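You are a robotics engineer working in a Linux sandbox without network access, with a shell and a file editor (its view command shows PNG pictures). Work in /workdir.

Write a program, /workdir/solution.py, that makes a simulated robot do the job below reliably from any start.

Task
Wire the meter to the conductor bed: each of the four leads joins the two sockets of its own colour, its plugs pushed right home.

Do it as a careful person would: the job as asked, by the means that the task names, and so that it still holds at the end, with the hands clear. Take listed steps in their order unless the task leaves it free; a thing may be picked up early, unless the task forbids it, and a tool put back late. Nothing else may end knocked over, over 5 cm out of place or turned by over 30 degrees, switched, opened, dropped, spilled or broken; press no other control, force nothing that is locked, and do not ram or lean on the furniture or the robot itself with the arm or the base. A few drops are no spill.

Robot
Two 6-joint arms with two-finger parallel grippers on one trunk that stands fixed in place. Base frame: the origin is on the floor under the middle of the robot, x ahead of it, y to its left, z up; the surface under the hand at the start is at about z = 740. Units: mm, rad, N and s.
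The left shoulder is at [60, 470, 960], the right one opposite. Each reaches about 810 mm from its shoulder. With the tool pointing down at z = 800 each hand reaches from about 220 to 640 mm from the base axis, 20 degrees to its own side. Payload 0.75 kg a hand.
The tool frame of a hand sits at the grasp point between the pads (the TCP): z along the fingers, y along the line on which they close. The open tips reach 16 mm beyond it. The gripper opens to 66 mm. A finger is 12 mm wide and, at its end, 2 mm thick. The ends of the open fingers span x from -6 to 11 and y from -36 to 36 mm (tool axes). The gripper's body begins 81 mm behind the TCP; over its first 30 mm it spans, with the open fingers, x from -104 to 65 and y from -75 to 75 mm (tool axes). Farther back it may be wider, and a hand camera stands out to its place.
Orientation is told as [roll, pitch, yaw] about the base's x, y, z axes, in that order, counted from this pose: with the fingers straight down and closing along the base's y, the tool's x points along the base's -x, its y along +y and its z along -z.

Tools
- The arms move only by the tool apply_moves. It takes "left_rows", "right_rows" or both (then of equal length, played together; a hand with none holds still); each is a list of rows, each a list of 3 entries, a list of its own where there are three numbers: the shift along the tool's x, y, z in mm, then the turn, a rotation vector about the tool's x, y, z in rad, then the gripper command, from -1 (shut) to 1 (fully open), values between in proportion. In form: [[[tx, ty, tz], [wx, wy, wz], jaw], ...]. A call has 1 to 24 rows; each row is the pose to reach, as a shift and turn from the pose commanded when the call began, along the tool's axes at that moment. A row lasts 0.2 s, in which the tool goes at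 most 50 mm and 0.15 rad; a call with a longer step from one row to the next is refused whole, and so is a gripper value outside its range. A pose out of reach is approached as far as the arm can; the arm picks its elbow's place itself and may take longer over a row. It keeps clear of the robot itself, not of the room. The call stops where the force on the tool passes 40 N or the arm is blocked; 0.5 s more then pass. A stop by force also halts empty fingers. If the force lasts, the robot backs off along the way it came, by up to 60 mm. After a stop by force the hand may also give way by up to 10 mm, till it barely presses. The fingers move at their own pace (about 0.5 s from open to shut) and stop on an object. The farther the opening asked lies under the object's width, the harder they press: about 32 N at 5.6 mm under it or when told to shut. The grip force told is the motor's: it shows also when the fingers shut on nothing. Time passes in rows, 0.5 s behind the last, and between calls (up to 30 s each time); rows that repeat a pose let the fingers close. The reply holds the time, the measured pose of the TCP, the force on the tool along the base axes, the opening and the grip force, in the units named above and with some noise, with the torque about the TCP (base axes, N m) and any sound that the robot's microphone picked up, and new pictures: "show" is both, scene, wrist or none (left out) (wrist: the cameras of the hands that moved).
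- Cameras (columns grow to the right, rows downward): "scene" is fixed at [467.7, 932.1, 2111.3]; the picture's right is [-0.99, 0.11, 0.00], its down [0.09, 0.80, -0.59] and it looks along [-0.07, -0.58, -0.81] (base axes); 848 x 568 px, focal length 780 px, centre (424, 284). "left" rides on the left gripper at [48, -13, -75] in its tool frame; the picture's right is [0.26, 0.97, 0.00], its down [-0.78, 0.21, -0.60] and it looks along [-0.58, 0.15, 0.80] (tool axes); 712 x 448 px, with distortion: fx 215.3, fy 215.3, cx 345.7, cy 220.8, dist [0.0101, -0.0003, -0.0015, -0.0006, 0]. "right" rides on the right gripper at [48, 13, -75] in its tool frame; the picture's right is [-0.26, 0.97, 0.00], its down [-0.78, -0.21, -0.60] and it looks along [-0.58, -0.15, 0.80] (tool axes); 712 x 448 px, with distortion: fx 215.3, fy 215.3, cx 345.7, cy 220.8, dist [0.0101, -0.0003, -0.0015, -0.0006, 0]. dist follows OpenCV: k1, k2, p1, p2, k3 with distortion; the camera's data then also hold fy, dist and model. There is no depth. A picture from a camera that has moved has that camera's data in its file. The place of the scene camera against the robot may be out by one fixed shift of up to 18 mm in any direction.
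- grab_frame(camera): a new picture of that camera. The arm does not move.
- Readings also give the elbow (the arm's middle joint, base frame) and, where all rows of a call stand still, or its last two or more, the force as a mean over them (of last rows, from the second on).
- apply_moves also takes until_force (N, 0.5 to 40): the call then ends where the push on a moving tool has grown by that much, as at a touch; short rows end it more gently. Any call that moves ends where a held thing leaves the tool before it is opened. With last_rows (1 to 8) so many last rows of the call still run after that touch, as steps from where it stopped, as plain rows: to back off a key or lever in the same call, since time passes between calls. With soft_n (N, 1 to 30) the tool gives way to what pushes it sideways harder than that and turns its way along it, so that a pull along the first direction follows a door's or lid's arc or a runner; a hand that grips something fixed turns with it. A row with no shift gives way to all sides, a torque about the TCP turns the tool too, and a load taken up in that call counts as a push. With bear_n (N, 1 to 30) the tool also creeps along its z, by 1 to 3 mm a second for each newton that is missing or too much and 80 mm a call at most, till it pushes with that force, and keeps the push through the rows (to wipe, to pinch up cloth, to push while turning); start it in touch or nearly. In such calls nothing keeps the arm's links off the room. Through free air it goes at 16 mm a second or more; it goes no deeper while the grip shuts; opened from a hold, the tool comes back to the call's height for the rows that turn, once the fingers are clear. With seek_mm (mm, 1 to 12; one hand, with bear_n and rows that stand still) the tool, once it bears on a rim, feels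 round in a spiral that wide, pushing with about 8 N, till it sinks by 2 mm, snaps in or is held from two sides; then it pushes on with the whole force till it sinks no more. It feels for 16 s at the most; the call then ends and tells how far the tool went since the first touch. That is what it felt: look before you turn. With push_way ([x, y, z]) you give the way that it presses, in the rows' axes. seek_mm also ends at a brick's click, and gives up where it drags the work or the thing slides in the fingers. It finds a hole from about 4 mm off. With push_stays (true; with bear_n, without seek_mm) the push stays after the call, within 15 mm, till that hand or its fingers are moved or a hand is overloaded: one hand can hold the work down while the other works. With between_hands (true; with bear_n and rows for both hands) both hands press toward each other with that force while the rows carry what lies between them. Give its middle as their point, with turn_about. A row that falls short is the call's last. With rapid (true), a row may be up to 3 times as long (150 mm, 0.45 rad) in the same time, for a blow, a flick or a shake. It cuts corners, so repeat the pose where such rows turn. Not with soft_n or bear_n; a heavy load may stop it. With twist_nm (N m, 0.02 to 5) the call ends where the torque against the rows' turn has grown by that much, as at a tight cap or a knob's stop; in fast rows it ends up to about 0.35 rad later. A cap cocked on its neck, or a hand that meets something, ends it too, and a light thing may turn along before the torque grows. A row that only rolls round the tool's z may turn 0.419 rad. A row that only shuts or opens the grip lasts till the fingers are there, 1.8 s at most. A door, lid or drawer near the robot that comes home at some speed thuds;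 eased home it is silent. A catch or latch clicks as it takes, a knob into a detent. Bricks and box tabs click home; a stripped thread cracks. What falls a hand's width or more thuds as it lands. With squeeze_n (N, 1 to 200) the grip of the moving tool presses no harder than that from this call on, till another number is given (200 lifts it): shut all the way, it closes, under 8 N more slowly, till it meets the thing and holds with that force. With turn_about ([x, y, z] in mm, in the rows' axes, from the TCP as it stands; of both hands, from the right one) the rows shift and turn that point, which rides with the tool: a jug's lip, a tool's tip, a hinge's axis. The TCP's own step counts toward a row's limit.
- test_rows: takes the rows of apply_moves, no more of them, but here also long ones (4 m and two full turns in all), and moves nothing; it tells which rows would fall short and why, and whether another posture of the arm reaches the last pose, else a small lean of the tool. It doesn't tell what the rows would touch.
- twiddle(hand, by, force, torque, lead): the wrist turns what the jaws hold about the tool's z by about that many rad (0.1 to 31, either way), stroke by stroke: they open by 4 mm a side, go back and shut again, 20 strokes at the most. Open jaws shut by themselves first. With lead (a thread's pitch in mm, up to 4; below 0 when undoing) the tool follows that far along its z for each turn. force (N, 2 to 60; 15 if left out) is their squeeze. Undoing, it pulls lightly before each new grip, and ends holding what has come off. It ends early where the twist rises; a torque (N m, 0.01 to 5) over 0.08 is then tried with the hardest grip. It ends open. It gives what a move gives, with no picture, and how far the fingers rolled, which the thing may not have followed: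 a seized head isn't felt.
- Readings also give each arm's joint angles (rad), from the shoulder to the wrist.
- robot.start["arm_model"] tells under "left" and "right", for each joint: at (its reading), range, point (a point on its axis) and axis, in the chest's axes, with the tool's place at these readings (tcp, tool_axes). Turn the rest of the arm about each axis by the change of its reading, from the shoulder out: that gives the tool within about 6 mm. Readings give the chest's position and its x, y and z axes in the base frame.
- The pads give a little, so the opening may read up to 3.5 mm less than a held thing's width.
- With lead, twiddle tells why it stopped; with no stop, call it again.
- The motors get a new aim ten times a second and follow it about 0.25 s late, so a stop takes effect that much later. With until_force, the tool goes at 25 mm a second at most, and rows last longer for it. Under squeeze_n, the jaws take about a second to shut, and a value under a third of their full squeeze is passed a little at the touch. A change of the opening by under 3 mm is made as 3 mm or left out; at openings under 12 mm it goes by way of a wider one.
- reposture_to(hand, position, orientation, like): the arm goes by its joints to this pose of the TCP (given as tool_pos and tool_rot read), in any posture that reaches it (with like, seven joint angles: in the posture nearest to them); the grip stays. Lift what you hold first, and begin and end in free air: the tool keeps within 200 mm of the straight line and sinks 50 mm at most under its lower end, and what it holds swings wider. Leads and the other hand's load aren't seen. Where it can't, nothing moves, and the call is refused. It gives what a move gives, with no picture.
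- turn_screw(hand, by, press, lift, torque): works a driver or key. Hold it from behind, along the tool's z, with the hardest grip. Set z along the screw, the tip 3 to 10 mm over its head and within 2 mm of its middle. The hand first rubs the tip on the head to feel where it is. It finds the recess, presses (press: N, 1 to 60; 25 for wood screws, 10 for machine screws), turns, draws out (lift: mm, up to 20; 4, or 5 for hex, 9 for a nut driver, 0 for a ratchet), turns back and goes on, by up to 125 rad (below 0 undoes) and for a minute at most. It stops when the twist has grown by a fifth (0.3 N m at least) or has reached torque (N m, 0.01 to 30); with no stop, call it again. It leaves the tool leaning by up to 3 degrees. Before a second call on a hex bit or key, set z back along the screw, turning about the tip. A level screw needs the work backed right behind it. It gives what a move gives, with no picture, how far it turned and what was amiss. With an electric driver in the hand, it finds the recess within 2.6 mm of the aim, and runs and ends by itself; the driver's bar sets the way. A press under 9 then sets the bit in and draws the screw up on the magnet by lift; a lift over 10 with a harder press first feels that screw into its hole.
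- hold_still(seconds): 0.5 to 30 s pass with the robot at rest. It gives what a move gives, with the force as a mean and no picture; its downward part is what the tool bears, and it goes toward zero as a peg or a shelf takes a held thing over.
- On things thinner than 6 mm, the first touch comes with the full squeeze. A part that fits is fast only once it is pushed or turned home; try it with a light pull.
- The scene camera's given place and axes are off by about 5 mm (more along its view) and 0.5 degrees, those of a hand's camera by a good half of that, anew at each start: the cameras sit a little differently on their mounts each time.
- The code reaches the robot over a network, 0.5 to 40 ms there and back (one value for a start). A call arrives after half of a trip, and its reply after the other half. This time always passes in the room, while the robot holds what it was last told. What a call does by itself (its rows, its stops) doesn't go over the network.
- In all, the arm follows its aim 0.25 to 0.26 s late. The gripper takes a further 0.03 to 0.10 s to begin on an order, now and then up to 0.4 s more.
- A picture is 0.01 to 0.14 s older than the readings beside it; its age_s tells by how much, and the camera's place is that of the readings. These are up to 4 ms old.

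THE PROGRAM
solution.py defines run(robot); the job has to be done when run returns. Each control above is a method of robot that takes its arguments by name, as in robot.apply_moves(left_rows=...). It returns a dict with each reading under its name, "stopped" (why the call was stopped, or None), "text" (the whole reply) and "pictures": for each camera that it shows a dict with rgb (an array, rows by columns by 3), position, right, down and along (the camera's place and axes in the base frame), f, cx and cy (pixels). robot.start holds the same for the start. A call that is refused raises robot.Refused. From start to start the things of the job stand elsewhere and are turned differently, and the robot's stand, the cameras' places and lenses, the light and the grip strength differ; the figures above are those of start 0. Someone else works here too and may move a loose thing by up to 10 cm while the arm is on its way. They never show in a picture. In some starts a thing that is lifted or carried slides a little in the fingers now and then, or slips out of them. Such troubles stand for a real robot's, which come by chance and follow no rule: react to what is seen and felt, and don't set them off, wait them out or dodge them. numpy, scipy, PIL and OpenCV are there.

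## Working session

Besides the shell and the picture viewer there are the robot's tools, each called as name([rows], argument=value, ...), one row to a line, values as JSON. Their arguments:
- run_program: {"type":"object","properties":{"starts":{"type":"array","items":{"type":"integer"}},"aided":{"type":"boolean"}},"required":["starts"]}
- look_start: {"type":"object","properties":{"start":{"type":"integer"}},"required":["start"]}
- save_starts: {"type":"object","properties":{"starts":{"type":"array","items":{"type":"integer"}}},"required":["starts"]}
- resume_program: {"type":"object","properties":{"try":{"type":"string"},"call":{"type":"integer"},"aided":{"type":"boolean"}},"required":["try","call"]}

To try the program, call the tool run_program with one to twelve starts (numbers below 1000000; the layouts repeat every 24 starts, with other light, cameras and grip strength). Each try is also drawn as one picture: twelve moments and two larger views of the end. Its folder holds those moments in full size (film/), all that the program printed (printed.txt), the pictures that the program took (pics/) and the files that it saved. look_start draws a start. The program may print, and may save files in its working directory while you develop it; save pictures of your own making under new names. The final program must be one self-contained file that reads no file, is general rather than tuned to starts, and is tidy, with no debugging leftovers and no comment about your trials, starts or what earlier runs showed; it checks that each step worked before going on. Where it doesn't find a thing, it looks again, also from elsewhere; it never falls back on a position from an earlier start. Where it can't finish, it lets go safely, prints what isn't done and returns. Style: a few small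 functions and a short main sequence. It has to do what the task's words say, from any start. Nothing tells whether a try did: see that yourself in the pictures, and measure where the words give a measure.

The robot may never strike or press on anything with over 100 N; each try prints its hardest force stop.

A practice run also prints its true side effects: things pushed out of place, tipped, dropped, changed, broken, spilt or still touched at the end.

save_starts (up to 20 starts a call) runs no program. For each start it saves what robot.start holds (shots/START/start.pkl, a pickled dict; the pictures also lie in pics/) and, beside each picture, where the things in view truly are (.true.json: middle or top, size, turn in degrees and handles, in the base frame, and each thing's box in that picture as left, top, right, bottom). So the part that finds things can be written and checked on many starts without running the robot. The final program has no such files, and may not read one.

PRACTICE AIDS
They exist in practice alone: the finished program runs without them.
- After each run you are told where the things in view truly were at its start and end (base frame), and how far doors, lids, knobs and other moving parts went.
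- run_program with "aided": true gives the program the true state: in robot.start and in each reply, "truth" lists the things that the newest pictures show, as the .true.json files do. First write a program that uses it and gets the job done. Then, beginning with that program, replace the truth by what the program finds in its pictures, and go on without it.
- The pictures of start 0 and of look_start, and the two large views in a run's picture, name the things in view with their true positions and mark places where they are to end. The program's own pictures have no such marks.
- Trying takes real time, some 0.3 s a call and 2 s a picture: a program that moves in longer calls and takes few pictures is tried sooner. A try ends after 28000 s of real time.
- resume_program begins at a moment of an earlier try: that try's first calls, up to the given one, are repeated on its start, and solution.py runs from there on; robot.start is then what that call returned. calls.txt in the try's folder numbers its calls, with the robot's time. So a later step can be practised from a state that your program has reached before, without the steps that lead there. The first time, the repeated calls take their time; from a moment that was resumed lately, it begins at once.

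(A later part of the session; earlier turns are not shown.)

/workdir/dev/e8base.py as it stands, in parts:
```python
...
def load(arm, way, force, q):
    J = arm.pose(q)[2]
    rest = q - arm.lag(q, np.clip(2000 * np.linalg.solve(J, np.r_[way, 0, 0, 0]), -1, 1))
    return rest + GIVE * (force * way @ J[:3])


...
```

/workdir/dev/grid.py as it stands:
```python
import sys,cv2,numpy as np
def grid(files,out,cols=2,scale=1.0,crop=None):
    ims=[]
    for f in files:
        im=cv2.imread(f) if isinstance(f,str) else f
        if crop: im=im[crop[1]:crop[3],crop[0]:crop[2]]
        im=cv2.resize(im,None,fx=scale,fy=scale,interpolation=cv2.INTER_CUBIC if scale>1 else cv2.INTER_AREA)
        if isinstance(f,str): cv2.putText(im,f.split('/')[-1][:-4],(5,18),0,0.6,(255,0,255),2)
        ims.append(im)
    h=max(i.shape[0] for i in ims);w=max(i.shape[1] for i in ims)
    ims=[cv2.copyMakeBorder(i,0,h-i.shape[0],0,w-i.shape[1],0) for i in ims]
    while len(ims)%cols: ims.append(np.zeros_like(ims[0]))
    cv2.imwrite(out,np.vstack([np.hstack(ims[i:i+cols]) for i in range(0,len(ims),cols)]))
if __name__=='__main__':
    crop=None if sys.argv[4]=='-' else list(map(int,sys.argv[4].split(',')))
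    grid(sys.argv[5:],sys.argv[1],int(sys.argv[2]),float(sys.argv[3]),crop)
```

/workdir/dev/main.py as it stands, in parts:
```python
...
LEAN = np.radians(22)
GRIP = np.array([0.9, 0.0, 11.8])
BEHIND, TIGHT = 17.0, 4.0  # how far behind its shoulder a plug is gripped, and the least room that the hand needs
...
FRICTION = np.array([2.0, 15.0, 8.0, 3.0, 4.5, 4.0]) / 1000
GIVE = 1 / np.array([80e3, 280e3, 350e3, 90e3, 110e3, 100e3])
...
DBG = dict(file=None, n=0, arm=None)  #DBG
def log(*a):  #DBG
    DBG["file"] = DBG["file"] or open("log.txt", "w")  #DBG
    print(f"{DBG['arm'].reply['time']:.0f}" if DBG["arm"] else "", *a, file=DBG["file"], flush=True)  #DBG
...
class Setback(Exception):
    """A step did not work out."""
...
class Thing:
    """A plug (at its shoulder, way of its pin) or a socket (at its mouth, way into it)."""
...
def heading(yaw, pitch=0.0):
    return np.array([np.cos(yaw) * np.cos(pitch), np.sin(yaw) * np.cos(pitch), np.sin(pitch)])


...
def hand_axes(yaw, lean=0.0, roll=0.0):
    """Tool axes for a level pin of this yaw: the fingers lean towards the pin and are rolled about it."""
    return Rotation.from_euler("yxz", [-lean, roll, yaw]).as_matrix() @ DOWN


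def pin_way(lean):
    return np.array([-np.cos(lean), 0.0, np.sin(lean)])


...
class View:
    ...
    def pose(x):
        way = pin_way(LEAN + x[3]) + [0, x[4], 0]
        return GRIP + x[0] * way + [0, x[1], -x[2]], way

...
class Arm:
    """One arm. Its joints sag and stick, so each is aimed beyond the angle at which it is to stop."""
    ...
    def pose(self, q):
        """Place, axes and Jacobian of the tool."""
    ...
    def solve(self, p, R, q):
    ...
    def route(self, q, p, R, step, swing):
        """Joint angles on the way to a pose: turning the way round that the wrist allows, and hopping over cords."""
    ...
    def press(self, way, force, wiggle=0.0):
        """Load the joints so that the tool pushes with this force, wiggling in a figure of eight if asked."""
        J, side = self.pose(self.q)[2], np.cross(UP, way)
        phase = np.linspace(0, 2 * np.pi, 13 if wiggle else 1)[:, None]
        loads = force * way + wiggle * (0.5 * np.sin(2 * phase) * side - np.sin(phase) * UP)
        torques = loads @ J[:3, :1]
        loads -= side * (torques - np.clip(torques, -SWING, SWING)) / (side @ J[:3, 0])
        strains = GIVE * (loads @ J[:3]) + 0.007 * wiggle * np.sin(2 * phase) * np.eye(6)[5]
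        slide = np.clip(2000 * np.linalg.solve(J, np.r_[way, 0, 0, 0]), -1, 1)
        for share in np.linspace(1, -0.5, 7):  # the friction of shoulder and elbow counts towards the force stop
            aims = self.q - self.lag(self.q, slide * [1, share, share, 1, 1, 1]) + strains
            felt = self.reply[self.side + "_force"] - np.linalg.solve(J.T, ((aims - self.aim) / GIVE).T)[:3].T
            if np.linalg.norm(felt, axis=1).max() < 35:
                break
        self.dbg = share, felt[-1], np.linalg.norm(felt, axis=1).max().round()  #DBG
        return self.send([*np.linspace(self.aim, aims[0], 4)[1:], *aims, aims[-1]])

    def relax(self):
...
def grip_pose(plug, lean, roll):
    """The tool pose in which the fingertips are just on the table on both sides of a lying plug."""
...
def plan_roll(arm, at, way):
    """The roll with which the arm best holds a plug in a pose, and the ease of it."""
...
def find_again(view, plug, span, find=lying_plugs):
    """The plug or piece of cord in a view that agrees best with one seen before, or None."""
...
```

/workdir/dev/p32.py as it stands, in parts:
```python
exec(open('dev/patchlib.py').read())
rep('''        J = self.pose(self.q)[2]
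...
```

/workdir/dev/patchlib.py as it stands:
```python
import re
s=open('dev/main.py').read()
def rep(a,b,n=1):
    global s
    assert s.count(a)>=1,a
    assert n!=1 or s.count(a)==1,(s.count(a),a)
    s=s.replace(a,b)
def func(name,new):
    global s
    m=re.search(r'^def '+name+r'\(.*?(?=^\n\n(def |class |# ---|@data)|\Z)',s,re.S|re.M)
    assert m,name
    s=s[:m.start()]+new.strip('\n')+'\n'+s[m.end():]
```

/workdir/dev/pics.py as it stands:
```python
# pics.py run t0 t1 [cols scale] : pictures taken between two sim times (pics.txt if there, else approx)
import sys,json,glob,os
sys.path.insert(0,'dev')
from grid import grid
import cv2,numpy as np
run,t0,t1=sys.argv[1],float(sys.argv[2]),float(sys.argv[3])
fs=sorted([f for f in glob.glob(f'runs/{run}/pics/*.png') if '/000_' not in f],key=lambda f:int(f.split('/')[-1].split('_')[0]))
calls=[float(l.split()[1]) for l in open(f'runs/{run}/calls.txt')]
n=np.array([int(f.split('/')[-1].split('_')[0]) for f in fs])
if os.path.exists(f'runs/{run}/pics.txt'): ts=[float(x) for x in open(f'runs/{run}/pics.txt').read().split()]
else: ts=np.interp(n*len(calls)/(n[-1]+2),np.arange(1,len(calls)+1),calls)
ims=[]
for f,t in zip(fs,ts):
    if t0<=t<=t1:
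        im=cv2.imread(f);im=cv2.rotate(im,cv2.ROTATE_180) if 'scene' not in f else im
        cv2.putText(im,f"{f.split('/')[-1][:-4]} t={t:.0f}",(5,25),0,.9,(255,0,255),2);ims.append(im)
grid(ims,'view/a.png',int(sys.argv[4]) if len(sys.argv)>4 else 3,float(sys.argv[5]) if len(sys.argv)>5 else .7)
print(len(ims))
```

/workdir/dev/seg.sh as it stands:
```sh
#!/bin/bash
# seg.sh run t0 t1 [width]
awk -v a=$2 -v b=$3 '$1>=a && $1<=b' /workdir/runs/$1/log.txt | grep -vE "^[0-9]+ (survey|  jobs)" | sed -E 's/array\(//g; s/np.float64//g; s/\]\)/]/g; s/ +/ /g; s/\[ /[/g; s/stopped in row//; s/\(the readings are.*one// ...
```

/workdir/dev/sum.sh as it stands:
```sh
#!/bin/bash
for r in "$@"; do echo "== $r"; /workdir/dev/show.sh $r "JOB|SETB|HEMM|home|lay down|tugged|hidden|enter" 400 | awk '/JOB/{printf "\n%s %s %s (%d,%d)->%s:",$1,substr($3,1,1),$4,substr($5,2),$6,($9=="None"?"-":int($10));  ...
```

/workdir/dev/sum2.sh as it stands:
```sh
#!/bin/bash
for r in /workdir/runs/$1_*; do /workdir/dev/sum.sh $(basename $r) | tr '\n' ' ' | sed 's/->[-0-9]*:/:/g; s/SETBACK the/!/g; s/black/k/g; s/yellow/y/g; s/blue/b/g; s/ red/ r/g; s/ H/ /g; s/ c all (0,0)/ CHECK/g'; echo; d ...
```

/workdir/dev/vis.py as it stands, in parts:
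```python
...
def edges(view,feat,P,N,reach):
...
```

```bash
cd /workdir && cat > dev/p33.py <<'EOF'
exec(open('dev/patchlib.py').read())
rep('''        strains = GIVE * (loads @ J[:3]) + 0.007 * wiggle * np.sin(2 * phase) * np.eye(6)[5]
''','')
rep('''slide * [1, share, share, 1, 1, 1]) + strains''','''slide * [1, share, share, 1, 1, 1]) + GIVE * (loads @ J[:3])''')
rep('''        self.dbg = share, felt[-1], np.linalg.norm(felt, axis=1).max().round()  #DBG
''','''        self.dbg = share, felt[-1], np.linalg.norm(felt, axis=1).max().round()  #DBG
        aims[:, -1:] += 0.006 * wiggle * np.sin(2 * phase)
''')
open('dev/main.py','w').write(s)
EOF
python3 dev/p33.py; python3 dev/pics.py 028_start57 620 660 3 0.75; dev/seg.sh 028_start57 638 1200 150 | grep -vE "sight|held|down|shut|enter|press|inspect|home|STATE" | head -70
```

```text
9
638 JOB left blue [486.5 104.86 746.2 ] -> [527.32 -17.66 788.2 ]
645 again 60 [([492.71, 128.53, 746.3 ], -127, [1. , 1. , 0. , 1.36]), ([450.14, 161.71, 743.83], -128, [1. , 0.95, 0.06, 1.31])] ([492.0, 128.0, 746.
645 grip 131.14 [8. 30.] room -9 0.0
645 HEMMED
652 piece 8 []
653 piece 6 []
655 piece 4 []
655 SETBACK no piece of the cord can be gripped
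665 JOB left blue [444.99 140.76 746.2 ] -> [527.32 -17.66 788.2 ]
674 again 60 [([462.94, 156.82, 758.33], -127, [1. , 1. , 0. , 1.36]), ([505.26, 122.44, 762.5 ], -127, [1. , 0.95, 0. , 1.4 ])] ([450.0, 162.0, 746.0
674 grip 70.0 [-8. 10.] room 17 0.0
676 again 24 [] ([450.0, 162.0, 746.0], 90, -13.0)
690 JOB left blue [486.46 104.76 746.2 ] -> [527.32 -17.66 788.2 ]
690 HEMMED
694 piece 6 []
695 piece 6 []
697 piece 8 []
697 SETBACK no piece of the cord can be gripped
707 JOB left blue [444.61 139.94 746.2 ] -> [527.32 -17.66 788.2 ]
707 HEMMED
711 piece 8 []
712 piece 14 []
714 piece 6 []
714 SETBACK no piece of the cord can be gripped
724 JOB left blue [486.31 104.37 746.2 ] -> [527.32 -17.66 788.2 ]
731 again 60 [([492.5 , 128.59, 746.61], -127, [1. , 0.99, 0. , 1.34]), ([449.91, 161.74, 743.79], -128, [1. , 0.96, 0. , 1.34])] ([492.0, 128.0, 746.
731 grip 130.44 [8. 30.] room -9 0.0
731 HEMMED
738 piece 8 []
740 piece 14 []
742 piece 6 []
742 SETBACK no piece of the cord can be gripped
752 JOB left blue [444.31 140.21 746.2 ] -> [527.32 -17.66 788.2 ]
760 again 60 [([462.63, 156.71, 757.85], -126, [1. , 1. , 0. , 1.37]), ([504.91, 122.61, 762.31], -127, [1. , 0.96, 0. , 1.39])] ([450.0, 162.0, 746.0
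760 grip 70.0 [-8. 10.] room 17 0.0
762 again 24 [] ([450.0, 162.0, 746.0], 90, -13.0)
805 JOB left blue [516.54 70.39 746.2 ] -> [527.32 -17.66 788.2 ]
822 again 60 [] ([492.0, 128.0, 746.0], 90, 132.0)
823 again 130 [] ([492.0, 128.0, 746.0], 90, 132.0)
823 SETBACK the plug is not where it was seen
865 JOB left blue [516.88 71.01 746.2 ] -> [527.32 -17.66 788.2 ]
883 again 60 [] ([492.0, 128.0, 746.0], 90, 132.0)
884 again 130 [] ([492.0, 128.0, 746.0], 90, 132.0)
884 SETBACK the plug is not where it was seen
926 JOB left blue [488.13 178.17 746.2 ] -> [527.32 -17.66 788.2 ]
941 again 60 [([486.36, 127.5 , 743.04], -130, [0.72, 0.97, 0. , 1.1 ]), ([441.86, 158.22, 741.76], -129, [0.81, 0.86, 0. , 1.21])] ([450.0, 162.0, 74
950 again 60 [([463.61, 156.98, 759.25], -126, [1. , 0.99, 0. , 1.36])] ([450.0, 162.0, 746.0], 90, -13.0)
950 grip 70.0 [-8. 10.] room 16 0.0
952 again 24 [] ([450.0, 162.0, 746.0], 90, -13.0)
994 JOB left blue [488.16 177.81 746.2 ] -> [527.32 -17.66 788.2 ]
1009 again 60 [([485.55, 126.55, 743.92], -129, [0.79, 0.98, 0. , 1.15]), ([441.92, 158.19, 742.05], -129, [0.81, 0.86, 0. , 1.21])] ([450.0, 162.0, 7
1017 again 60 [([463.49, 157.3 , 759. ], -126, [1. , 1. , 0. , 1.33])] ([450.0, 162.0, 746.0], 90, -13.0)
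1017 grip 70.0 [-8. 10.] room 16 0.0
1020 again 24 [] ([450.0, 162.0, 746.0], 90, -13.0)
1061 JOB left blue [516.91 70.86 746.2 ] -> [527.32 -17.66 788.2 ]
1061 HEMMED
1076 piece 4 [(593, [478.39, 175.24, 746.2 ], [0.71, 0.71, 0. ], [0.66, 0. ], (0.38))]
1081 again 24 [] ([450.0, 162.0, 746.0], 90, -13.0)
1120 JOB left blue [487.63 177.5 746.2 ] -> [527.32 -17.66 788.2 ]
1120 HEMMED
1136 piece 6 [(134, [468.97, 167.33, 746.2 ], [0.61, 0.79, 0. ], [0.54, 0. ], (0.38))]
1141 again 24 [([466.64, 187.86, 746.2 ], 45, [0.53, 0.29]), ([442.6 , 163.82, 746.2 ], -135, [0.53, 0.29])] ([450.0, 162.0, 746.0], 90, -13.0)
1142 again 24 [([478.97, 211.33, 746.2 ], 53, [0.87, 0. ]), ([458.27, 184.36, 746.2 ], -128, [0.87, 0. ]), ([472.97, 203.33, 746.2 ], 53, [0.8, 0. ]),
1147 tug [487.63 177.5 746.2 ] [454.66 179.3 757.64] 34.93 [308.73 229.78 830. ] [308.73 229.78 765.64]
1154 tugged 12.2 ([307.0, 208.0, 754.0], 92, 16.0)
1163 JOB left blue [290.54 182.57 746.2 ] -> [527.32 -17.66 788.2 ]
1172 again 60 [([306.45, 188.47, 757.16], -150, [0.83, 0.95, 0.5 , 1.17])] ([307.0, 203.0, 750.0], 79, -118.0)
1172 grip 0.0 [22. 0.] room 60 0.5
1174 again 24 [([307.17, 191.76, 756.8 ], -149, [0.83, 0.91, 0.5 , 1.12])] ([307.0, 203.0, 750.0], 79, -118.0)
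```

View /workdir/view/a.png

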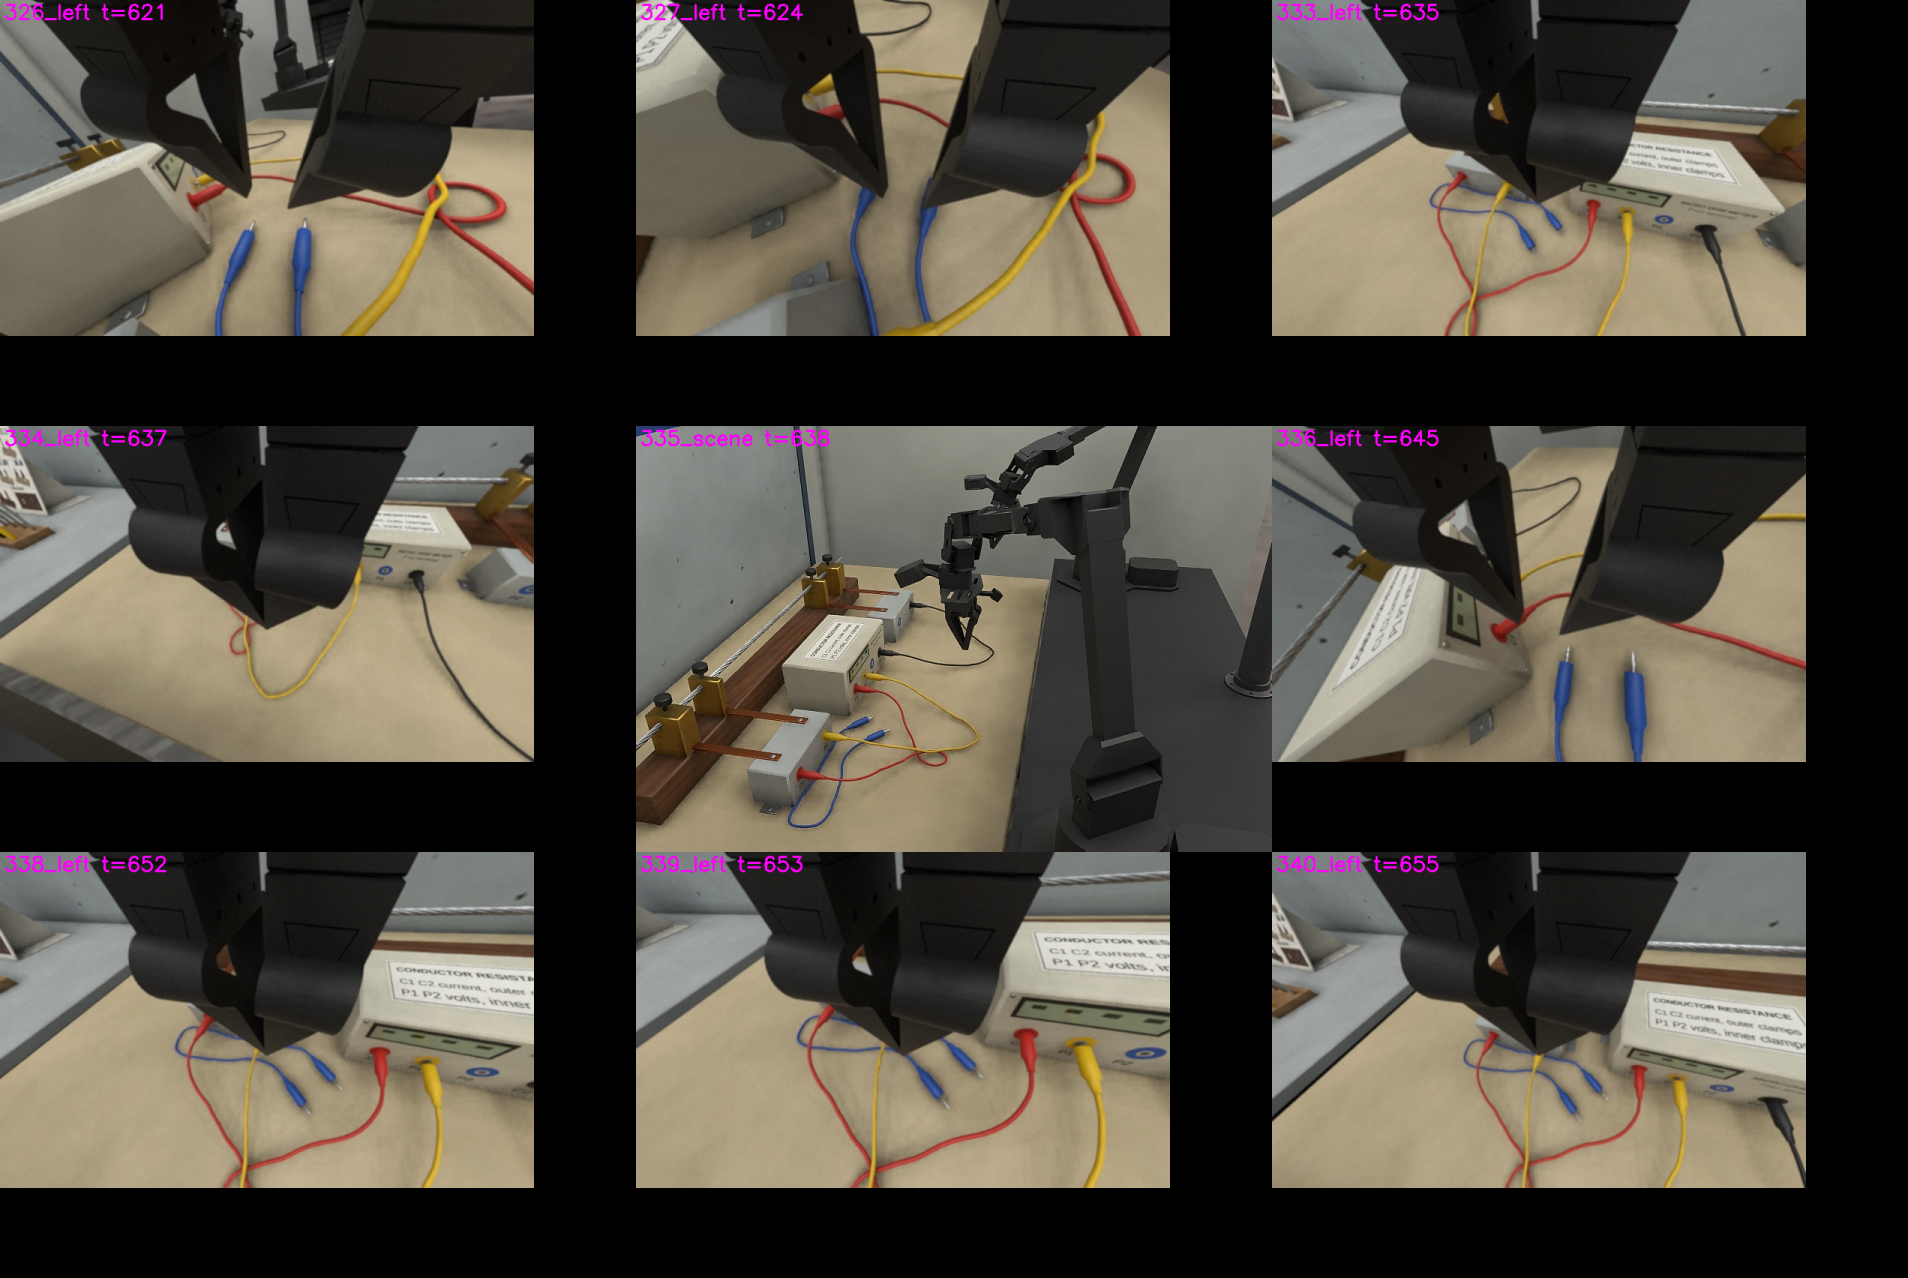

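```bash
cd /workdir && cat > dev/p34.py <<'EOF'
exec(open('dev/patchlib.py').read())
func('come_down','''
def come_down(arm, thing, lean, roll, find):
    """Bring the open fingers to just above a lying thing, correcting by sight; gives the thing as last seen."""
    def look(height):
        p, R = grip_pose(thing, lean, roll)
        p = p - R @ [np.sin(lean), 0, np.cos(lean)] * (height + 13 * abs(roll))
        found = find_again(arm.look(p, R, 12), thing, 24, find)
        return found if found and found.way @ thing.way > 0.5 else None

    for _ in range(3):
        found = look(20) or look(38) or look(56)
        if not found:
            raise Setback("the thing was lost from sight")
        settled, thing = np.linalg.norm(found.at - thing.at) < 8, found
        if settled:
            break
    return thing
''')
open('dev/main.py','w').write(s)
EOF
python3 dev/p34.py; dev/sum2.sh 028 | grep -E "start(50|53|62|58)" | cut -c1-1500
```

```text
== 028_start50  56 l r (240,14): e F T 144 r k (420,-86): e e T 224 l r (294,-2): e T 284 r k (345,-166): e e T F F 402 l b (455,21): EM ! move was stopped; 444 r y (249,-97): e T 500 r y (431,-162): lay 533 l y (343,34): e T 585 r b (468,26): EM tug 653 l b (519,95): EM tug 694 l b (304,15): e F 747 r b (505,-19): EM SETBACK no piece of the cord can be gripped; 774 r b (296,-33): e T 826 l b (522,-36): EM tug 866 l b (391,-12): e F 910 l b (486,10): EM ! fingers missed the cord; 940 r b (485,25): lay 974 r b (374,-60): e F F T 1053 CHECK: F F F F F F F F F F F 
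== 028_start53  57 l r (267,-2): e T 122 l r (345,65): e T 177 r k (438,-158): lay 224 r k (314,-98): e T 273 r k (393,-171): e e T 344 r y (439,-48): e T 394 l y (482,22): ! move was stopped; 427 l b (519,166): lay 460 r y (486,4): EM tug 496 r b (396,25): ! move was stopped; 525 l y (488,14): EM tug 568 r b (431,27): lay 603 r y (521,24): EM tug 643 l y (307,-97): e T 697 r b (434,-75): e e T 764 l b (515,144): lay 798 l b (378,16): lay 824 r b (386,0): EM tug 887 r b (410,-11): ! move was stopped; 922 l b (409,-21): EM tug 952 r b (384,-27): ! plug is not where it was seen; 999 r b (344,-80): ! plug is not where it was seen; 1064 l b (344,-79): lay 1142 r b (356,-62): EM tug 1184 CHECK: F F F F F F F 1325 r b (396,-96): e T 1367 CHECK: F F F F F F F F 
== 028_start58  57 l r (250,60): e T 115 l r (298,52): e T 167 r b (333,-18): e T 226 r b (476,66): lay 265 r b (342,18): e T 314 r y (334,-145): EM ! fingers missed the cord; 358 r k (436,-49): lay 400 r k (354,-37): e T 449 r k (398,-79): e T 507 r y (380,-149): e e T 602 l y (211,0): ! move was stopped; 
== 028_start62  69 l r (287,55): e T 125 l r (353,96): e T 178 r k (325,-39): e F T 257 r k (387,-54): e F T 331 r b (482,-73): lay 366 r b (441,-65): lay 398 r b (335,-48): e F T 464 r y (458,-280): ! move was stopped; 491 r y (458,-280): e T 549 r y (363,-262): ! plug is not where it was seen; 574 r y (364,-262): ! plug is not where it was seen; 599 r y (363,-262): EM ! fingers missed the cord; hidden b [201.68 -51.3 746.2 ] [-0.87 -0.5 -; hidden y [516.02 -320.2 746.2 ] [0.97 -0.2; 664 r b (141,-86): EM ! place is out of reach; 716 r b (328,-182): e T 768 r y (583,-338): EM tug hidden y [198.18 -208.3 746.2 ] [-0.87 0.5; 836 r y (137,-173): EM tug 887 r y (206,-206): ! move was stopped; 928 r y (206,-206): ! thing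 was lost from sight; 960 r y (206,-206): EM tug 1003 l y (293,-53): e T 1061 CHECK: F F F F F F F F 
```

```bash
cd /workdir && dev/seg.sh 028_start50 402 444 190; echo; dev/seg.sh 028_start50 715 747 190; echo; dev/seg.sh 028_start50 885 910 190
```

```text
402 STATE [('blu', 394, 14, 746), ('blu', 444, 35, 746), ('red', 517, 330, 782), ('red', 517, 75, 782), ('bla', 517, -75, 782), ('bla', 517, -330, 782), ('yel', 244, -99, 746), ('yel', 297, 
402 JOB left blue [455.26 21.88 746.2 ] -> [528.84 -16.57 779.29]
412 again 60 [([460.47, 41.03, 744.22], -68, [1. , 1. , 0. , 1.33]), ([406.97, 21.14, 742.75], -96, [0.96, 0.95, 0. , 1.3 ])] ([444.0, 35.0, 746.0], 90, 35.0)
412 grip 42.31 [22. 0.] room 1 0.0
412 HEMMED
417 piece 70 [(44, [438.71, 70.36, 746.2 ], [0.38, -0.92, -0. ], [0.8 , 0.05], (0.38))]
423 again 24 [([421.81, 100.48, 746.2 ], 105, [1. , 0.88]), ([430.61, 67.64, 746.2 ], -75, [1. , 0.88]), ([417.81, 112.48, 746.2 ], 105, [0.93, 1.07]), ([426.61, 79.64, 746.2 ], -75, [0.93, 
424 again 24 [([404.42, 98.92, 746.2 ], 82, [1., 0.]), ([399.99, 65.21, 746.2 ], -98, [1., 0.]), ([404.21, 123.06, 746.2 ], 90, [0.99, 1.19]), ([404.21, 89.06, 746.2 ], -90, [0.99, 0.81])] (
426 down 2.5 [3.22 1.07 -0.84] [0.9, 2.1, 4.9]
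429 shut [5.92 3.37 -1.44] 4.6 12.3
429 tug [460.47 41.03 744.22] [422.98 89.03 757.64] 62.37 [297.04 75.43 830. ] [297.04 75.43 765.64]
432 STOP  4 (left hand): the force on the tool passed its limit at 40 N  [420.3 120.9 841.3]
432 SETBACK the move was stopped
444 STATE [('blu', 408, 18, 746), ('blu', 458, 39, 746), ('red', 517, 330, 782), ('red', 516, 75, 782), ('bla', 517, -75, 782), ('bla', 517, -330, 782), ('yel', 244, -99, 746), ('yel', 297, 
444 JOB right yellow [249.32 -97.72 746.2 ] -> [529.01 34.21 779.94]

716 sight 45 0 ring [526.71 -17.53 779.96] [0. 0.01 -0. ] [1. 0.86 -0.06] tip-ring [-42.9 1.05 0.4 ] [-0. 0.05 -0. ] ([454.0, -23.0, 785.0], 88, 87.0)
716 held [20.34 0.24 -3.06 -0.04 -0.02 0.93 0.84] 11.9
718 sight 20 0 ring [527.33 -19.02 778.85] [-0. -0. 0.] [0.95 0.77 -0.04] tip-ring [-21.2 1.77 2.2 ] [0. 0.05 0. ] ([477.0, -23.0, 786.0], 86, 85.0)
726 enter [0. -0.5] [1.04 -1.4 -0.2 ] [3.64 0.35 -0.25] [6.58 0.13 1.1 ] [7.84 -0.6 1.93] [-14.2, -2.1, 2.6] ([506.0, -24.0, 785.0], 82, 81.0)
730 press 22 0 [495.7 -15.1 792.8] [-13.3, -3.9, 2.5] None ([507.0, -24.0, 785.0], 81, 83.0)
734 press 25 0 [495.9 -16.2 792.5] [-31.4, 15.0, 3.2] None ([507.0, -25.0, 785.0], 81, 84.0)
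735 STOP  4 (left hand): the force on the tool passed its limit at 40 N  [495.8 -14.1 793.2]
738 home False ([493.0, -35.0, 750.0], 69, 13.0)
741 inspect left blue [527.32 -19.01 778.83] seated None ring ([527.32, -17.51, 780.37], [1. , -0.01, -0.01], [1. , 1. , -0.12]) ([493.0, -35.0, 750.0], 69, 13.0)
747 STATE [('blu', 493, -35, 750), ('blu', 288, -19, 746), ('red', 517, 330, 782), ('red', 516, 75, 782), ('bla', 517, -75, 782), ('bla', 517, -330, 782), ('yel', 517, 25, 782), ('yel', 513,
747 JOB right blue [505.26 -19.62 746.2 ] -> [527.73 -17.33 780.98]

891 enter [0. -0.5] [0.96 0.23 0.32] [3.33 1.02 0.41] [3.84 -0.25 0.37] [7.49 -0.58 1.6 ] [-26.0, 11.2, 0.9] ([505.0, -23.0, 785.0], 81, 68.0)
895 press 22 0 [495.4 -15.5 791.2] [-17.0, -1.6, 3.6] None ([507.0, -24.0, 785.0], 80, 67.0)
897 STOP  8 (left hand): the force on the tool passed its limit at 40 N  [495.1 -14.3 791.7]
900 home False ([471.0, -7.0, 750.0], 69, 41.0)
903 inspect left blue [526.56 -18.64 779.3 ] seated None ring ([527.44, -16.81, 780.45], [1., -0., -0.], [1. , 1. , -0.06]) ([471.0, -7.0, 750.0], 69, 41.0)
910 STATE [('blu', 471, -7, 750), ('blu', 517, -230, 782), ('red', 517, 329, 782), ('red', 516, 75, 782), ('bla', 517, -75, 782), ('bla', 517, -330, 782), ('yel', 517, 25, 782), ('yel', 513,
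910 JOB left blue [486.5 10.47 746.2 ] -> [527.53 -17.07 780.57]
```

```bash
cd /workdir && dev/seg.sh 028_start53 394 427 190; echo;  dev/seg.sh 028_start53 496 525 190; echo; dev/seg.sh 028_start53 887 922 190; echo; dev/seg.sh 028_start58 602 640 190; echo; dev/seg.sh 028_start62 464 491 190
```

```text
394 STATE [('blu', 441, 132, 746), ('blu', 491, 152, 746), ('red', 517, 280, 782), ('red', 517, 25, 782), ('bla', 517, -380, 782), ('bla', 517, -125, 782), ('yel', 465, 9, 746), ('yel', 517,
394 JOB left yellow [482.03 22.92 746.2 ] -> [521.93 171.03 786.84]
404 again 60 [([472.28, 6.49, 749.23], 25, [1. , 0.98, 0. , 1.36])] ([465.0, 9.0, 746.0], 90, -63.0)
404 grip 48.23 [22. -20.] room 6 0.0
406 again 24 [([466.74, 1.65, 749.25], 24, [1. , 1. , 0. , 1.34])] ([465.0, 9.0, 746.0], 90, -63.0)
408 down 2.5 [9.89 0.77 7.32] [-4.4, 11.0, 8.9]
412 down -4.31 [2.39 2.17 5.32] [3.8, -1.9, 7.1]
413 down -1.31 [3.59 0.67 3.82] [-3.2, 8.7, 7.4]
415 shut [4.09 -0.93 5.42] 9.9 33.0
416 STOP  4 (left hand): the held thing left the tool [428.4 -11.2 770.5]
416 SETBACK the move was stopped
427 STATE [('blu', 441, 132, 746), ('blu', 491, 152, 746), ('red', 517, 280, 782), ('red', 517, 25, 782), ('bla', 517, -380, 782), ('bla', 517, -125, 782), ('yel', 470, 1, 746), ('yel', 517,
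427 JOB left blue [519.39 166.4 746.2 ] -> None

496 STATE [('blu', 454, 129, 746), ('blu', 380, 33, 746), ('red', 517, 280, 782), ('red', 517, 25, 782), ('bla', 517, -380, 782), ('bla', 517, -125, 782), ('yel', 471, 2, 746), ('yel', 517, 
496 JOB right blue [396.13 25.58 746.2 ] -> [521.99 -73.97 786.08]
502 again 60 [([385.24, 29.26, 744.72], -47, [1. , 1. , 0. , 1.37])] ([380.0, 33.0, 746.0], 90, -136.0)
502 grip 20.0 [22. 20.] room 69 0.0
504 again 24 [([382.85, 28.49, 746.71], -47, [0.98, 1. , 0. , 1.31])] ([380.0, 33.0, 746.0], 90, -136.0)
506 down 2.5 [0.5 2.3 0.86] [-6.4, -15.3, 5.3]
508 down 2.5 [-1.3 -0.7 -0.64] [7.8, 19.2, -5.2]
509 shut [-1.2 -1.5 -0.44] 12.0 32.8
512 held [16.08 0.02 -3.18 0.04 -0.01 0.93 0.87] 12.0 0.0
514 STOP  5 (right hand): the held thing left the tool [392.1 -20. 866.7]
514 SETBACK the move was stopped
525 STATE [('blu', 463, 128, 746), ('blu', 412, 23, 746), ('red', 517, 280, 782), ('red', 517, 25, 782), ('bla', 517, -380, 782), ('bla', 517, -125, 782), ('yel', 471, 2, 746), ('yel', 517, 
525 JOB left yellow [488.4 14.97 746.2 ] -> [521.93 171.03 786.84]
525 HEMMED

887 JOB right blue [410.7 -11.96 746.2 ] -> [520.94 -279.63 784.51]
895 again 60 [] ([397.0, -26.0, 748.0], 84, -22.0)
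897 again 130 [([405.63, -17.21, 769.9 ], 67, [0.51, 0.94, 0.06, 0.79])] ([397.0, -26.0, 748.0], 84, -22.0)
899 again 60 [([402.09, -20.3 , 765.04], 67, [0.53, 0.89, 0.09, 0.83])] ([397.0, -26.0, 748.0], 84, -22.0)
899 grip 0.0 [22. 0.] room 36 0.09
901 again 24 [([402.88, -20.42, 753.05], 65, [0.77, 0.84, 0. , 0.89])] ([397.0, -26.0, 748.0], 84, -22.0)
902 again 24 [([400.79, -19.84, 760.2 ], 68, [0.51, 0.88, 0.03, 0.8 ])] ([397.0, -26.0, 748.0], 84, -22.0)
904 down 2.5 [-1.61 0.05 -3.59] [-3.3, -2.4, 3.1]
905 down 5.5 [0.79 1.95 -3.79] [-7.7, -7.0, 3.1]
907 shut [0.79 2.25 -3.69] 12.0 32.6
910 STOP  3 (right hand): the held thing left the tool [389.7 -45.5 821.5]
910 SETBACK the move was stopped
922 STATE [('blu', 394, -37, 747), ('blu', 517, -75, 782), ('red', 517, 280, 782), ('red', 516, 25, 782), ('bla', 517, -380, 782), ('bla', 517, -125, 782), ('yel', 517, 180, 782), ('yel', 51
922 JOB left blue [409.18 -21.29 746.2 ] -> None
922 HEMMED

602 JOB left yellow [211.98 -0.17 746.2 ] -> [525.02 232.02 783.43]
610 again 60 [([209.09, -3.51, 747.36], 114, [1. , 0.77, 0.5 , 1.16])] ([209.0, -11.0, 746.0], 90, -157.0)
610 grip 58.0 [8. 30.] room 19 0.5
612 again 24 [([206.45, -3.08, 746.59], 114, [1. , 1. , 0.5 , 1.38])] ([209.0, -11.0, 746.0], 90, -157.0)
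615 down 2.5 [5.66 1.99 4.19] [2.3, 1.0, 14.2]
620 down -1.19 [5.06 1.39 1.99] [-0.2, 7.8, 13.8]
621 down 1.80 [5.06 1.39 1.89] [-1.7, 14.6, 18.1]
622 shut [1.26 -2.11 2.79] 11.7 23.3
624 STOP  5 (left hand): the held thing left the tool [233. -30.2 770.4]
624 SETBACK the move was stopped
640 STATE [('blu', 517, -25, 782), ('blu', 517, -230, 782), ('red', 517, 330, 782), ('red', 517, 75, 782), ('bla', 517, -75, 782), ('bla', 517, -330, 782), ('yel', 203, -23, 746), ('yel', 51

464 STATE [('blu', 517, -75, 782), ('blu', 192, -52, 746), ('red', 517, 280, 782), ('red', 517, 25, 782), ('bla', 517, -125, 782), ('bla', 517, -380, 782), ('yel', 394, -271, 746), ('yel', 4
464 JOB right yellow [458.42 -280.84 746.2 ] -> [523.81 -25.95 785.86]
471 again 60 [([441.97, -254.73, 734.7 ], 100, [0.98, 0.8 , 0. , 1.11])] ([448.0, -262.0, 746.0], 90, -20.0)
471 grip 27.64 [22. -20.] room 12 0.0
473 again 24 [([438.35, -248.07, 740.41], 100, [0.96, 0.9 , 0. , 1.24])] ([448.0, -262.0, 746.0], 90, -20.0)
474 again 24 [([438.81, -249.7 , 741.44], 99, [0.96, 0.92, 0. , 1.21])] ([448.0, -262.0, 746.0], 90, -20.0)
476 down 2.5 [0.32 -0.24 1.81] [-21.7, -8.9, 23.4]
478 STOP  2 (right hand): the force on the tool passed its limit at 40 N  [439.3 -269.6 758.1]
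478 SETBACK the move was stopped
491 STATE [('blu', 517, -75, 782), ('blu', 192, -52, 746), ('red', 517, 280, 782), ('bla', 517, -125, 782), ('bla', 517, -380, 782), ('yel', 394, -271, 746), ('yel', 448, -262, 746)]
491 JOB right yellow [458.13 -280.25 746.2 ] -> [523.81 -25.95 785.86]
```

```bash
cd /workdir && cat > dev/t35.py <<'EOF'
# entering: drift of the hand, tilt of the plug, and outcome of the first press
import glob,re,sys,numpy as np
R=[]
for f in sorted(sum([glob.glob(f'runs/{r}_*/log.txt') for r in sys.argv[1:]],[])):
    side=None;cur=None
    for l in open(f):
        w=l.split()
        if ' JOB ' in l and w[2]!='check': side=w[2]
        if w[1]=='held' and '[' in l: held=np.array(re.findall(r'\[(.*?)\]',l)[0].split(),float)
        if w[1]=='enter' and l.rstrip().endswith(')'):
            c,tilt,_=eval(l[l.rindex('(['):])
            v=[np.array(x.split(),float) for x in re.findall(r'\[([^,]*?)\]',l)]
            cur=dict(lever=abs(c[1]-(470 if side=='left' else -470)),rise=v[-1][2]-v[1][2],drift=v[-1][1]-v[1][1],depth=v[-1][0],tilt=tilt,z=c[2],x=c[0]%50,low=-held[2],ahead=held[0],n=0,f=f,t=w[0])
        if cur and w[1]=='press': cur['n']+=1
        if cur and w[1]=='STOP': cur['n']+=1
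        if cur and w[1]=='home':
            cur['ok']=w[2]=='True';cur['out']=l.rstrip().endswith(')') and eval(l[l.rindex('(['):])[0][2]<775;R.append(cur);cur=None
def tab(key,edges):
    print(key)
    for a,b in zip(edges,edges[1:]):
        r=[x for x in R if a<=x[key]<b]
        if r: print(f'  {a}..{b} n={len(r)} ok={np.mean([x["ok"] for x in r]):.2f} presses={np.mean([x["n"] for x in r]):.1f} rise={np.mean([x["rise"] for x in r]):.1f} tilt={np.mean([x["tilt"] for x in r]):.1f} out={sum(x["out"] for x in r)}')
tab('tilt',[70,84,86,88,89,90,91,92,100]);tab('rise',[-9,-1,0,.5,1,1.5,2,9]);tab('lever',[0,120,220,320,420,470,520]);tab('low',[-9,-1,0,1,2,3,9]);tab('ahead',[9,14,16,18,20,30]);tab('x',[0,6,8,9,10,11,12,13,20])
EOF
python3 dev/t35.py 025 026 027 028
```

```text
tilt
  70..84 n=9 ok=0.00 presses=2.9 rise=1.8 tilt=80.9 out=6
  84..86 n=23 ok=0.04 presses=3.0 rise=2.1 tilt=84.7 out=0
  86..88 n=75 ok=0.43 presses=2.7 rise=2.1 tilt=86.6 out=0
  88..89 n=68 ok=0.71 presses=2.4 rise=1.7 tilt=88.0 out=0
  89..90 n=76 ok=0.95 presses=1.8 rise=1.5 tilt=89.0 out=0
  90..91 n=61 ok=0.98 presses=1.5 rise=1.1 tilt=90.0 out=0
  91..92 n=37 ok=0.97 presses=1.5 rise=1.1 tilt=91.0 out=0
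  92..100 n=39 ok=0.77 presses=1.8 rise=0.6 tilt=92.5 out=0
rise
  -9..-1 n=1 ok=1.00 presses=1.0 rise=-1.6 tilt=92.0 out=0
  -1..0 n=30 ok=0.77 presses=1.9 rise=-0.4 tilt=90.3 out=0
  0..0.5 n=52 ok=0.87 presses=1.8 rise=0.3 tilt=89.5 out=1
  0.5..1 n=55 ok=0.75 presses=1.9 rise=0.8 tilt=88.7 out=0
  1..1.5 n=71 ok=0.72 presses=2.1 rise=1.2 tilt=89.1 out=1
  1.5..2 n=64 ok=0.66 presses=2.1 rise=1.7 tilt=88.5 out=0
  2..9 n=115 ok=0.66 presses=2.4 rise=3.0 tilt=87.5 out=4
lever
  0..120 n=16 ok=0.56 presses=2.8 rise=2.5 tilt=87.8 out=0
  120..220 n=94 ok=0.56 presses=2.5 rise=2.1 tilt=88.0 out=0
  220..320 n=82 ok=0.76 presses=2.3 rise=1.8 tilt=88.4 out=2
  320..420 n=100 ok=0.87 presses=1.8 rise=0.8 tilt=89.3 out=2
  420..470 n=36 ok=0.86 presses=1.5 rise=0.9 tilt=89.5 out=0
  470..520 n=60 ok=0.62 presses=1.9 rise=1.5 tilt=88.4 out=2
low
  -9..-1 n=105 ok=0.84 presses=1.9 rise=1.3 tilt=89.7 out=2
  -1..0 n=86 ok=0.73 presses=2.0 rise=1.2 tilt=88.8 out=0
  0..1 n=105 ok=0.64 presses=2.2 rise=1.3 tilt=88.3 out=2
  1..2 n=42 ok=0.64 presses=2.3 rise=1.8 tilt=87.8 out=0
  2..3 n=29 ok=0.69 presses=2.2 rise=2.4 tilt=88.0 out=0
  3..9 n=21 ok=0.67 presses=2.5 rise=2.7 tilt=86.6 out=2
ahead
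  9..14 n=66 ok=0.77 presses=2.1 rise=1.8 tilt=89.1 out=0
  14..16 n=138 ok=0.72 presses=2.2 rise=1.5 tilt=89.0 out=0
  16..18 n=137 ok=0.79 presses=1.9 rise=1.4 tilt=88.8 out=1
  18..20 n=36 ok=0.50 presses=2.5 rise=1.4 tilt=86.6 out=2
  20..30 n=11 ok=0.27 presses=2.5 rise=1.8 tilt=84.7 out=3
x
  0..6 n=5 ok=0.00 presses=2.8 rise=1.5 tilt=84.0 out=2
  6..8 n=40 ok=0.15 presses=2.9 rise=1.2 tilt=86.4 out=4
  8..9 n=26 ok=0.42 presses=2.7 rise=1.5 tilt=87.6 out=0
  9..10 n=56 ok=0.46 presses=2.8 rise=2.0 tilt=87.9 out=0
  10..11 n=146 ok=0.86 presses=2.2 rise=1.5 tilt=88.9 out=0
  11..12 n=61 ok=0.98 presses=1.4 rise=1.4 tilt=89.6 out=0
  12..13 n=47 ok=0.91 presses=1.1 rise=1.3 tilt=90.0 out=0
  13..20 n=7 ok=1.00 presses=1.0 rise=1.3 tilt=90.3 out=0
```

```bash
cd /workdir && cat > dev/t36.py <<'EOF'
import glob,re,sys,numpy as np
np.set_printoptions(precision=2,suppress=True,linewidth=200)
M,H,X=[],[],[]
for f in sorted(sum([glob.glob(f'runs/{r}_*/log.txt') for r in sys.argv[1:]],[])):
    for l in open(f):
        w=l.split()
        if ' JOB ' in l and w[2]!='check': side=w[2]
        if w[1]=='held' and '[' in l: held=np.array(re.findall(r'\[(.*?)\]',l)[0].split(),float)
        if w[1]=='sight' and w[2]=='20' and l.rstrip().endswith(')'): c0,t0,_=eval(l[l.rindex('(['):])
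        if w[1]=='enter' and l.rstrip().endswith(')'):
            c,tilt,_=eval(l[l.rindex('(['):])
            v=[np.array(x.split(),float) for x in re.findall(r'\[([^,]*?)\]',l)]
            ok=v[-1][0]>min(9,v[2][0]+4)
            (H if ok else M).append(np.r_[v[1],v[2]-v[1],v[3]-v[1],v[4]-v[1],t0,tilt,c[2]-782])
            if ok: X.append([tilt,t0,v[-1][2]-v[1][2],v[1][2],held[0],-held[2],held[3],abs(c[1]-(470 if side=='left' else -470)),c0[2]-782])
for n,A in(('miss',M),('hit',H)): print(n,len(A),'\n',np.median(A,0),'\n',np.std(A,0))
X=np.array(X)
A=np.c_[X[:,1]-90,X[:,2:4],np.ones(len(X))];k=np.linalg.lstsq(A,X[:,0]-90,rcond=None)[0];print('tilt ~ t0,rise,z0,1',k,np.std(A@k-X[:,0]+90))
A=np.c_[X[:,4]-16,X[:,5:7],X[:,7]/100-3,np.ones(len(X))];k=np.linalg.lstsq(A,X[:,1]-90,rcond=None)[0];print('t0 ~ ahead,low,lean,lever,1',k,np.std(A@k-X[:,1]+90),np.std(X[:,1]))
A=np.c_[X[:,4]-16,X[:,5:7],X[:,7]/100-3,X[:,2],np.ones(len(X))];k=np.linalg.lstsq(A,X[:,0]-90,rcond=None)[0];print('tilt ~ ahead,low,lean,lever,rise,1',k,np.std(A@k-X[:,0]+90),np.std(X[:,0]))
print(X.mean(0),X.std(0))
EOF
python3 dev/t36.py 025 026 027 028
```

```text
miss 34 
 [ 0.62  0.14 -0.41  1.55 -0.32  0.07  1.96 -0.35 -0.08  2.42 -0.37 -0.21 91.   91.    0.5 ] 
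 [1.33 1.37 0.96 1.16 1.45 0.68 1.22 1.41 0.74 1.36 1.48 0.83 2.2  2.27 1.42]
hit 387 
 [ 0.65  0.09 -0.4   1.92 -0.08  0.17  4.64 -0.04  0.55  8.35 -0.04  1.28 91.   89.    0.  ] 
 [0.87 0.71 0.64 0.93 0.98 0.57 1.9  1.21 0.94 1.84 1.32 1.19 2.17 2.41 0.89]
tilt ~ t0,rise,z0,1 [ 0.83 -1.15 -0.9  -0.68] 1.2521623328722258
t0 ~ ahead,low,lean,lever,1 [ -0.49  -0.16 -11.28   0.     0.53] 1.8221149705568733 2.166579992996733
tilt ~ ahead,low,lean,lever,rise,1 [-0.42 -0.46 -8.89  0.22 -0.46 -0.93] 1.9376556197221197 2.407675343603459
[ 88.62  90.81   1.51  -0.4   15.79   0.04  -0.02 311.04   0.98] [  2.41   2.17   1.19   0.64   2.08   1.58   0.04 131.98   1.46]
```

```bash
cd /workdir && cat > dev/t37.py <<'EOF'
import pickle,sys,numpy as np
exec(open('dev/main.py').read())
class Rb: pass
rb=Rb();rb.start=pickle.load(open('shots/0/start.pkl','rb'))
arm=Arm(rb,'left')
for y in (330,230,75,25,-25):
    s=Thing('red',np.array([525.,y,782]),heading(0));held=Thing('red',GRIP+BEHIND*pin_way(LEAN),pin_way(LEAN))
    r0=plan_roll(arm,s.at,s.way)[1]
    for lean,roll in ((LEAN,r0),(LEAN,-np.radians(30)),(np.radians(40),-np.radians(30))):
        R=hand_axes(0,lean,roll);p=s.at-22*s.way-R@GRIP
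        q=arm.route(arm.zero,p,R,150,.6)[-1];J=arm.pose(q)[2]
        slide=np.clip(2000*np.linalg.solve(J,np.r_[s.way,0,0,0]),-1,1)
        F=np.linalg.solve(J.T,np.diag(slide*FRICTION/GIVE))[:3]
        C=J[:3]@np.diag(GIVE)@J[:3].T
        print(y,np.degrees([lean,roll]).round(),'sh',F[:,1].round(),'el',F[:,2].round(),'all',F.sum(1).round(),'C',C[0].round(2))
        if y>100: break
EOF
python3 dev/t37.py
```

```text
330 [22. 10.] sh [  9.  -4. -10.] el [11. -5.  0.] all [22. -9. -7.] C [0.89 0.44 0.57]
230 [22.  0.] sh [ 9. -6. -9.] el [11. -7.  1.] all [ 22. -13.  -6.] C [1.27 0.97 0.59]
75 [22.  0.] sh [ 10. -11.  -7.] el [ 14. -15.   1.] all [ 26. -27.  -5.] C [2.38 1.94 0.54]
75 [ 22. -30.] sh [ 8. -7. -9.] el [11. -9. -0.] all [ 21. -20.  -7.] C [2.45 1.88 0.69]
75 [ 40. -30.] sh [  6.  -6. -10.] el [  9. -10.  -1.] all [ 20. -23.  -5.] C [2.34 2.01 0.62]
25 [ 22. -10.] sh [ 11. -12.  -7.] el [ 15. -16.   1.] all [ 28. -30.  -5.] C [2.84 2.21 0.55]
25 [ 22. -30.] sh [ 9. -8. -9.] el [ 12. -11.  -0.] all [ 23. -17.  -9.] C [2.84 2.12 0.67]
25 [ 40. -30.] sh [  7.  -8. -10.] el [ 10. -11.  -1.] all [ 22. -25.  -6.] C [2.74 2.36 0.51]
-25 [ 22. -20.] sh [ 12. -14.  -7.] el [ 16. -19.   0.] all [ 31. -34.  -6.] C [3.36 2.49 0.56]
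-25 [ 22. -30.] sh [ 10. -11.  -8.] el [ 14. -15.  -0.] all [ 27. -25.  -8.] C [3.33 2.43 0.62]
-25 [ 40. -30.] sh [  7. -10.  -9.] el [ 11. -14.  -1.] all [ 23. -28.  -7.] C [3.21 2.62 0.44]
```

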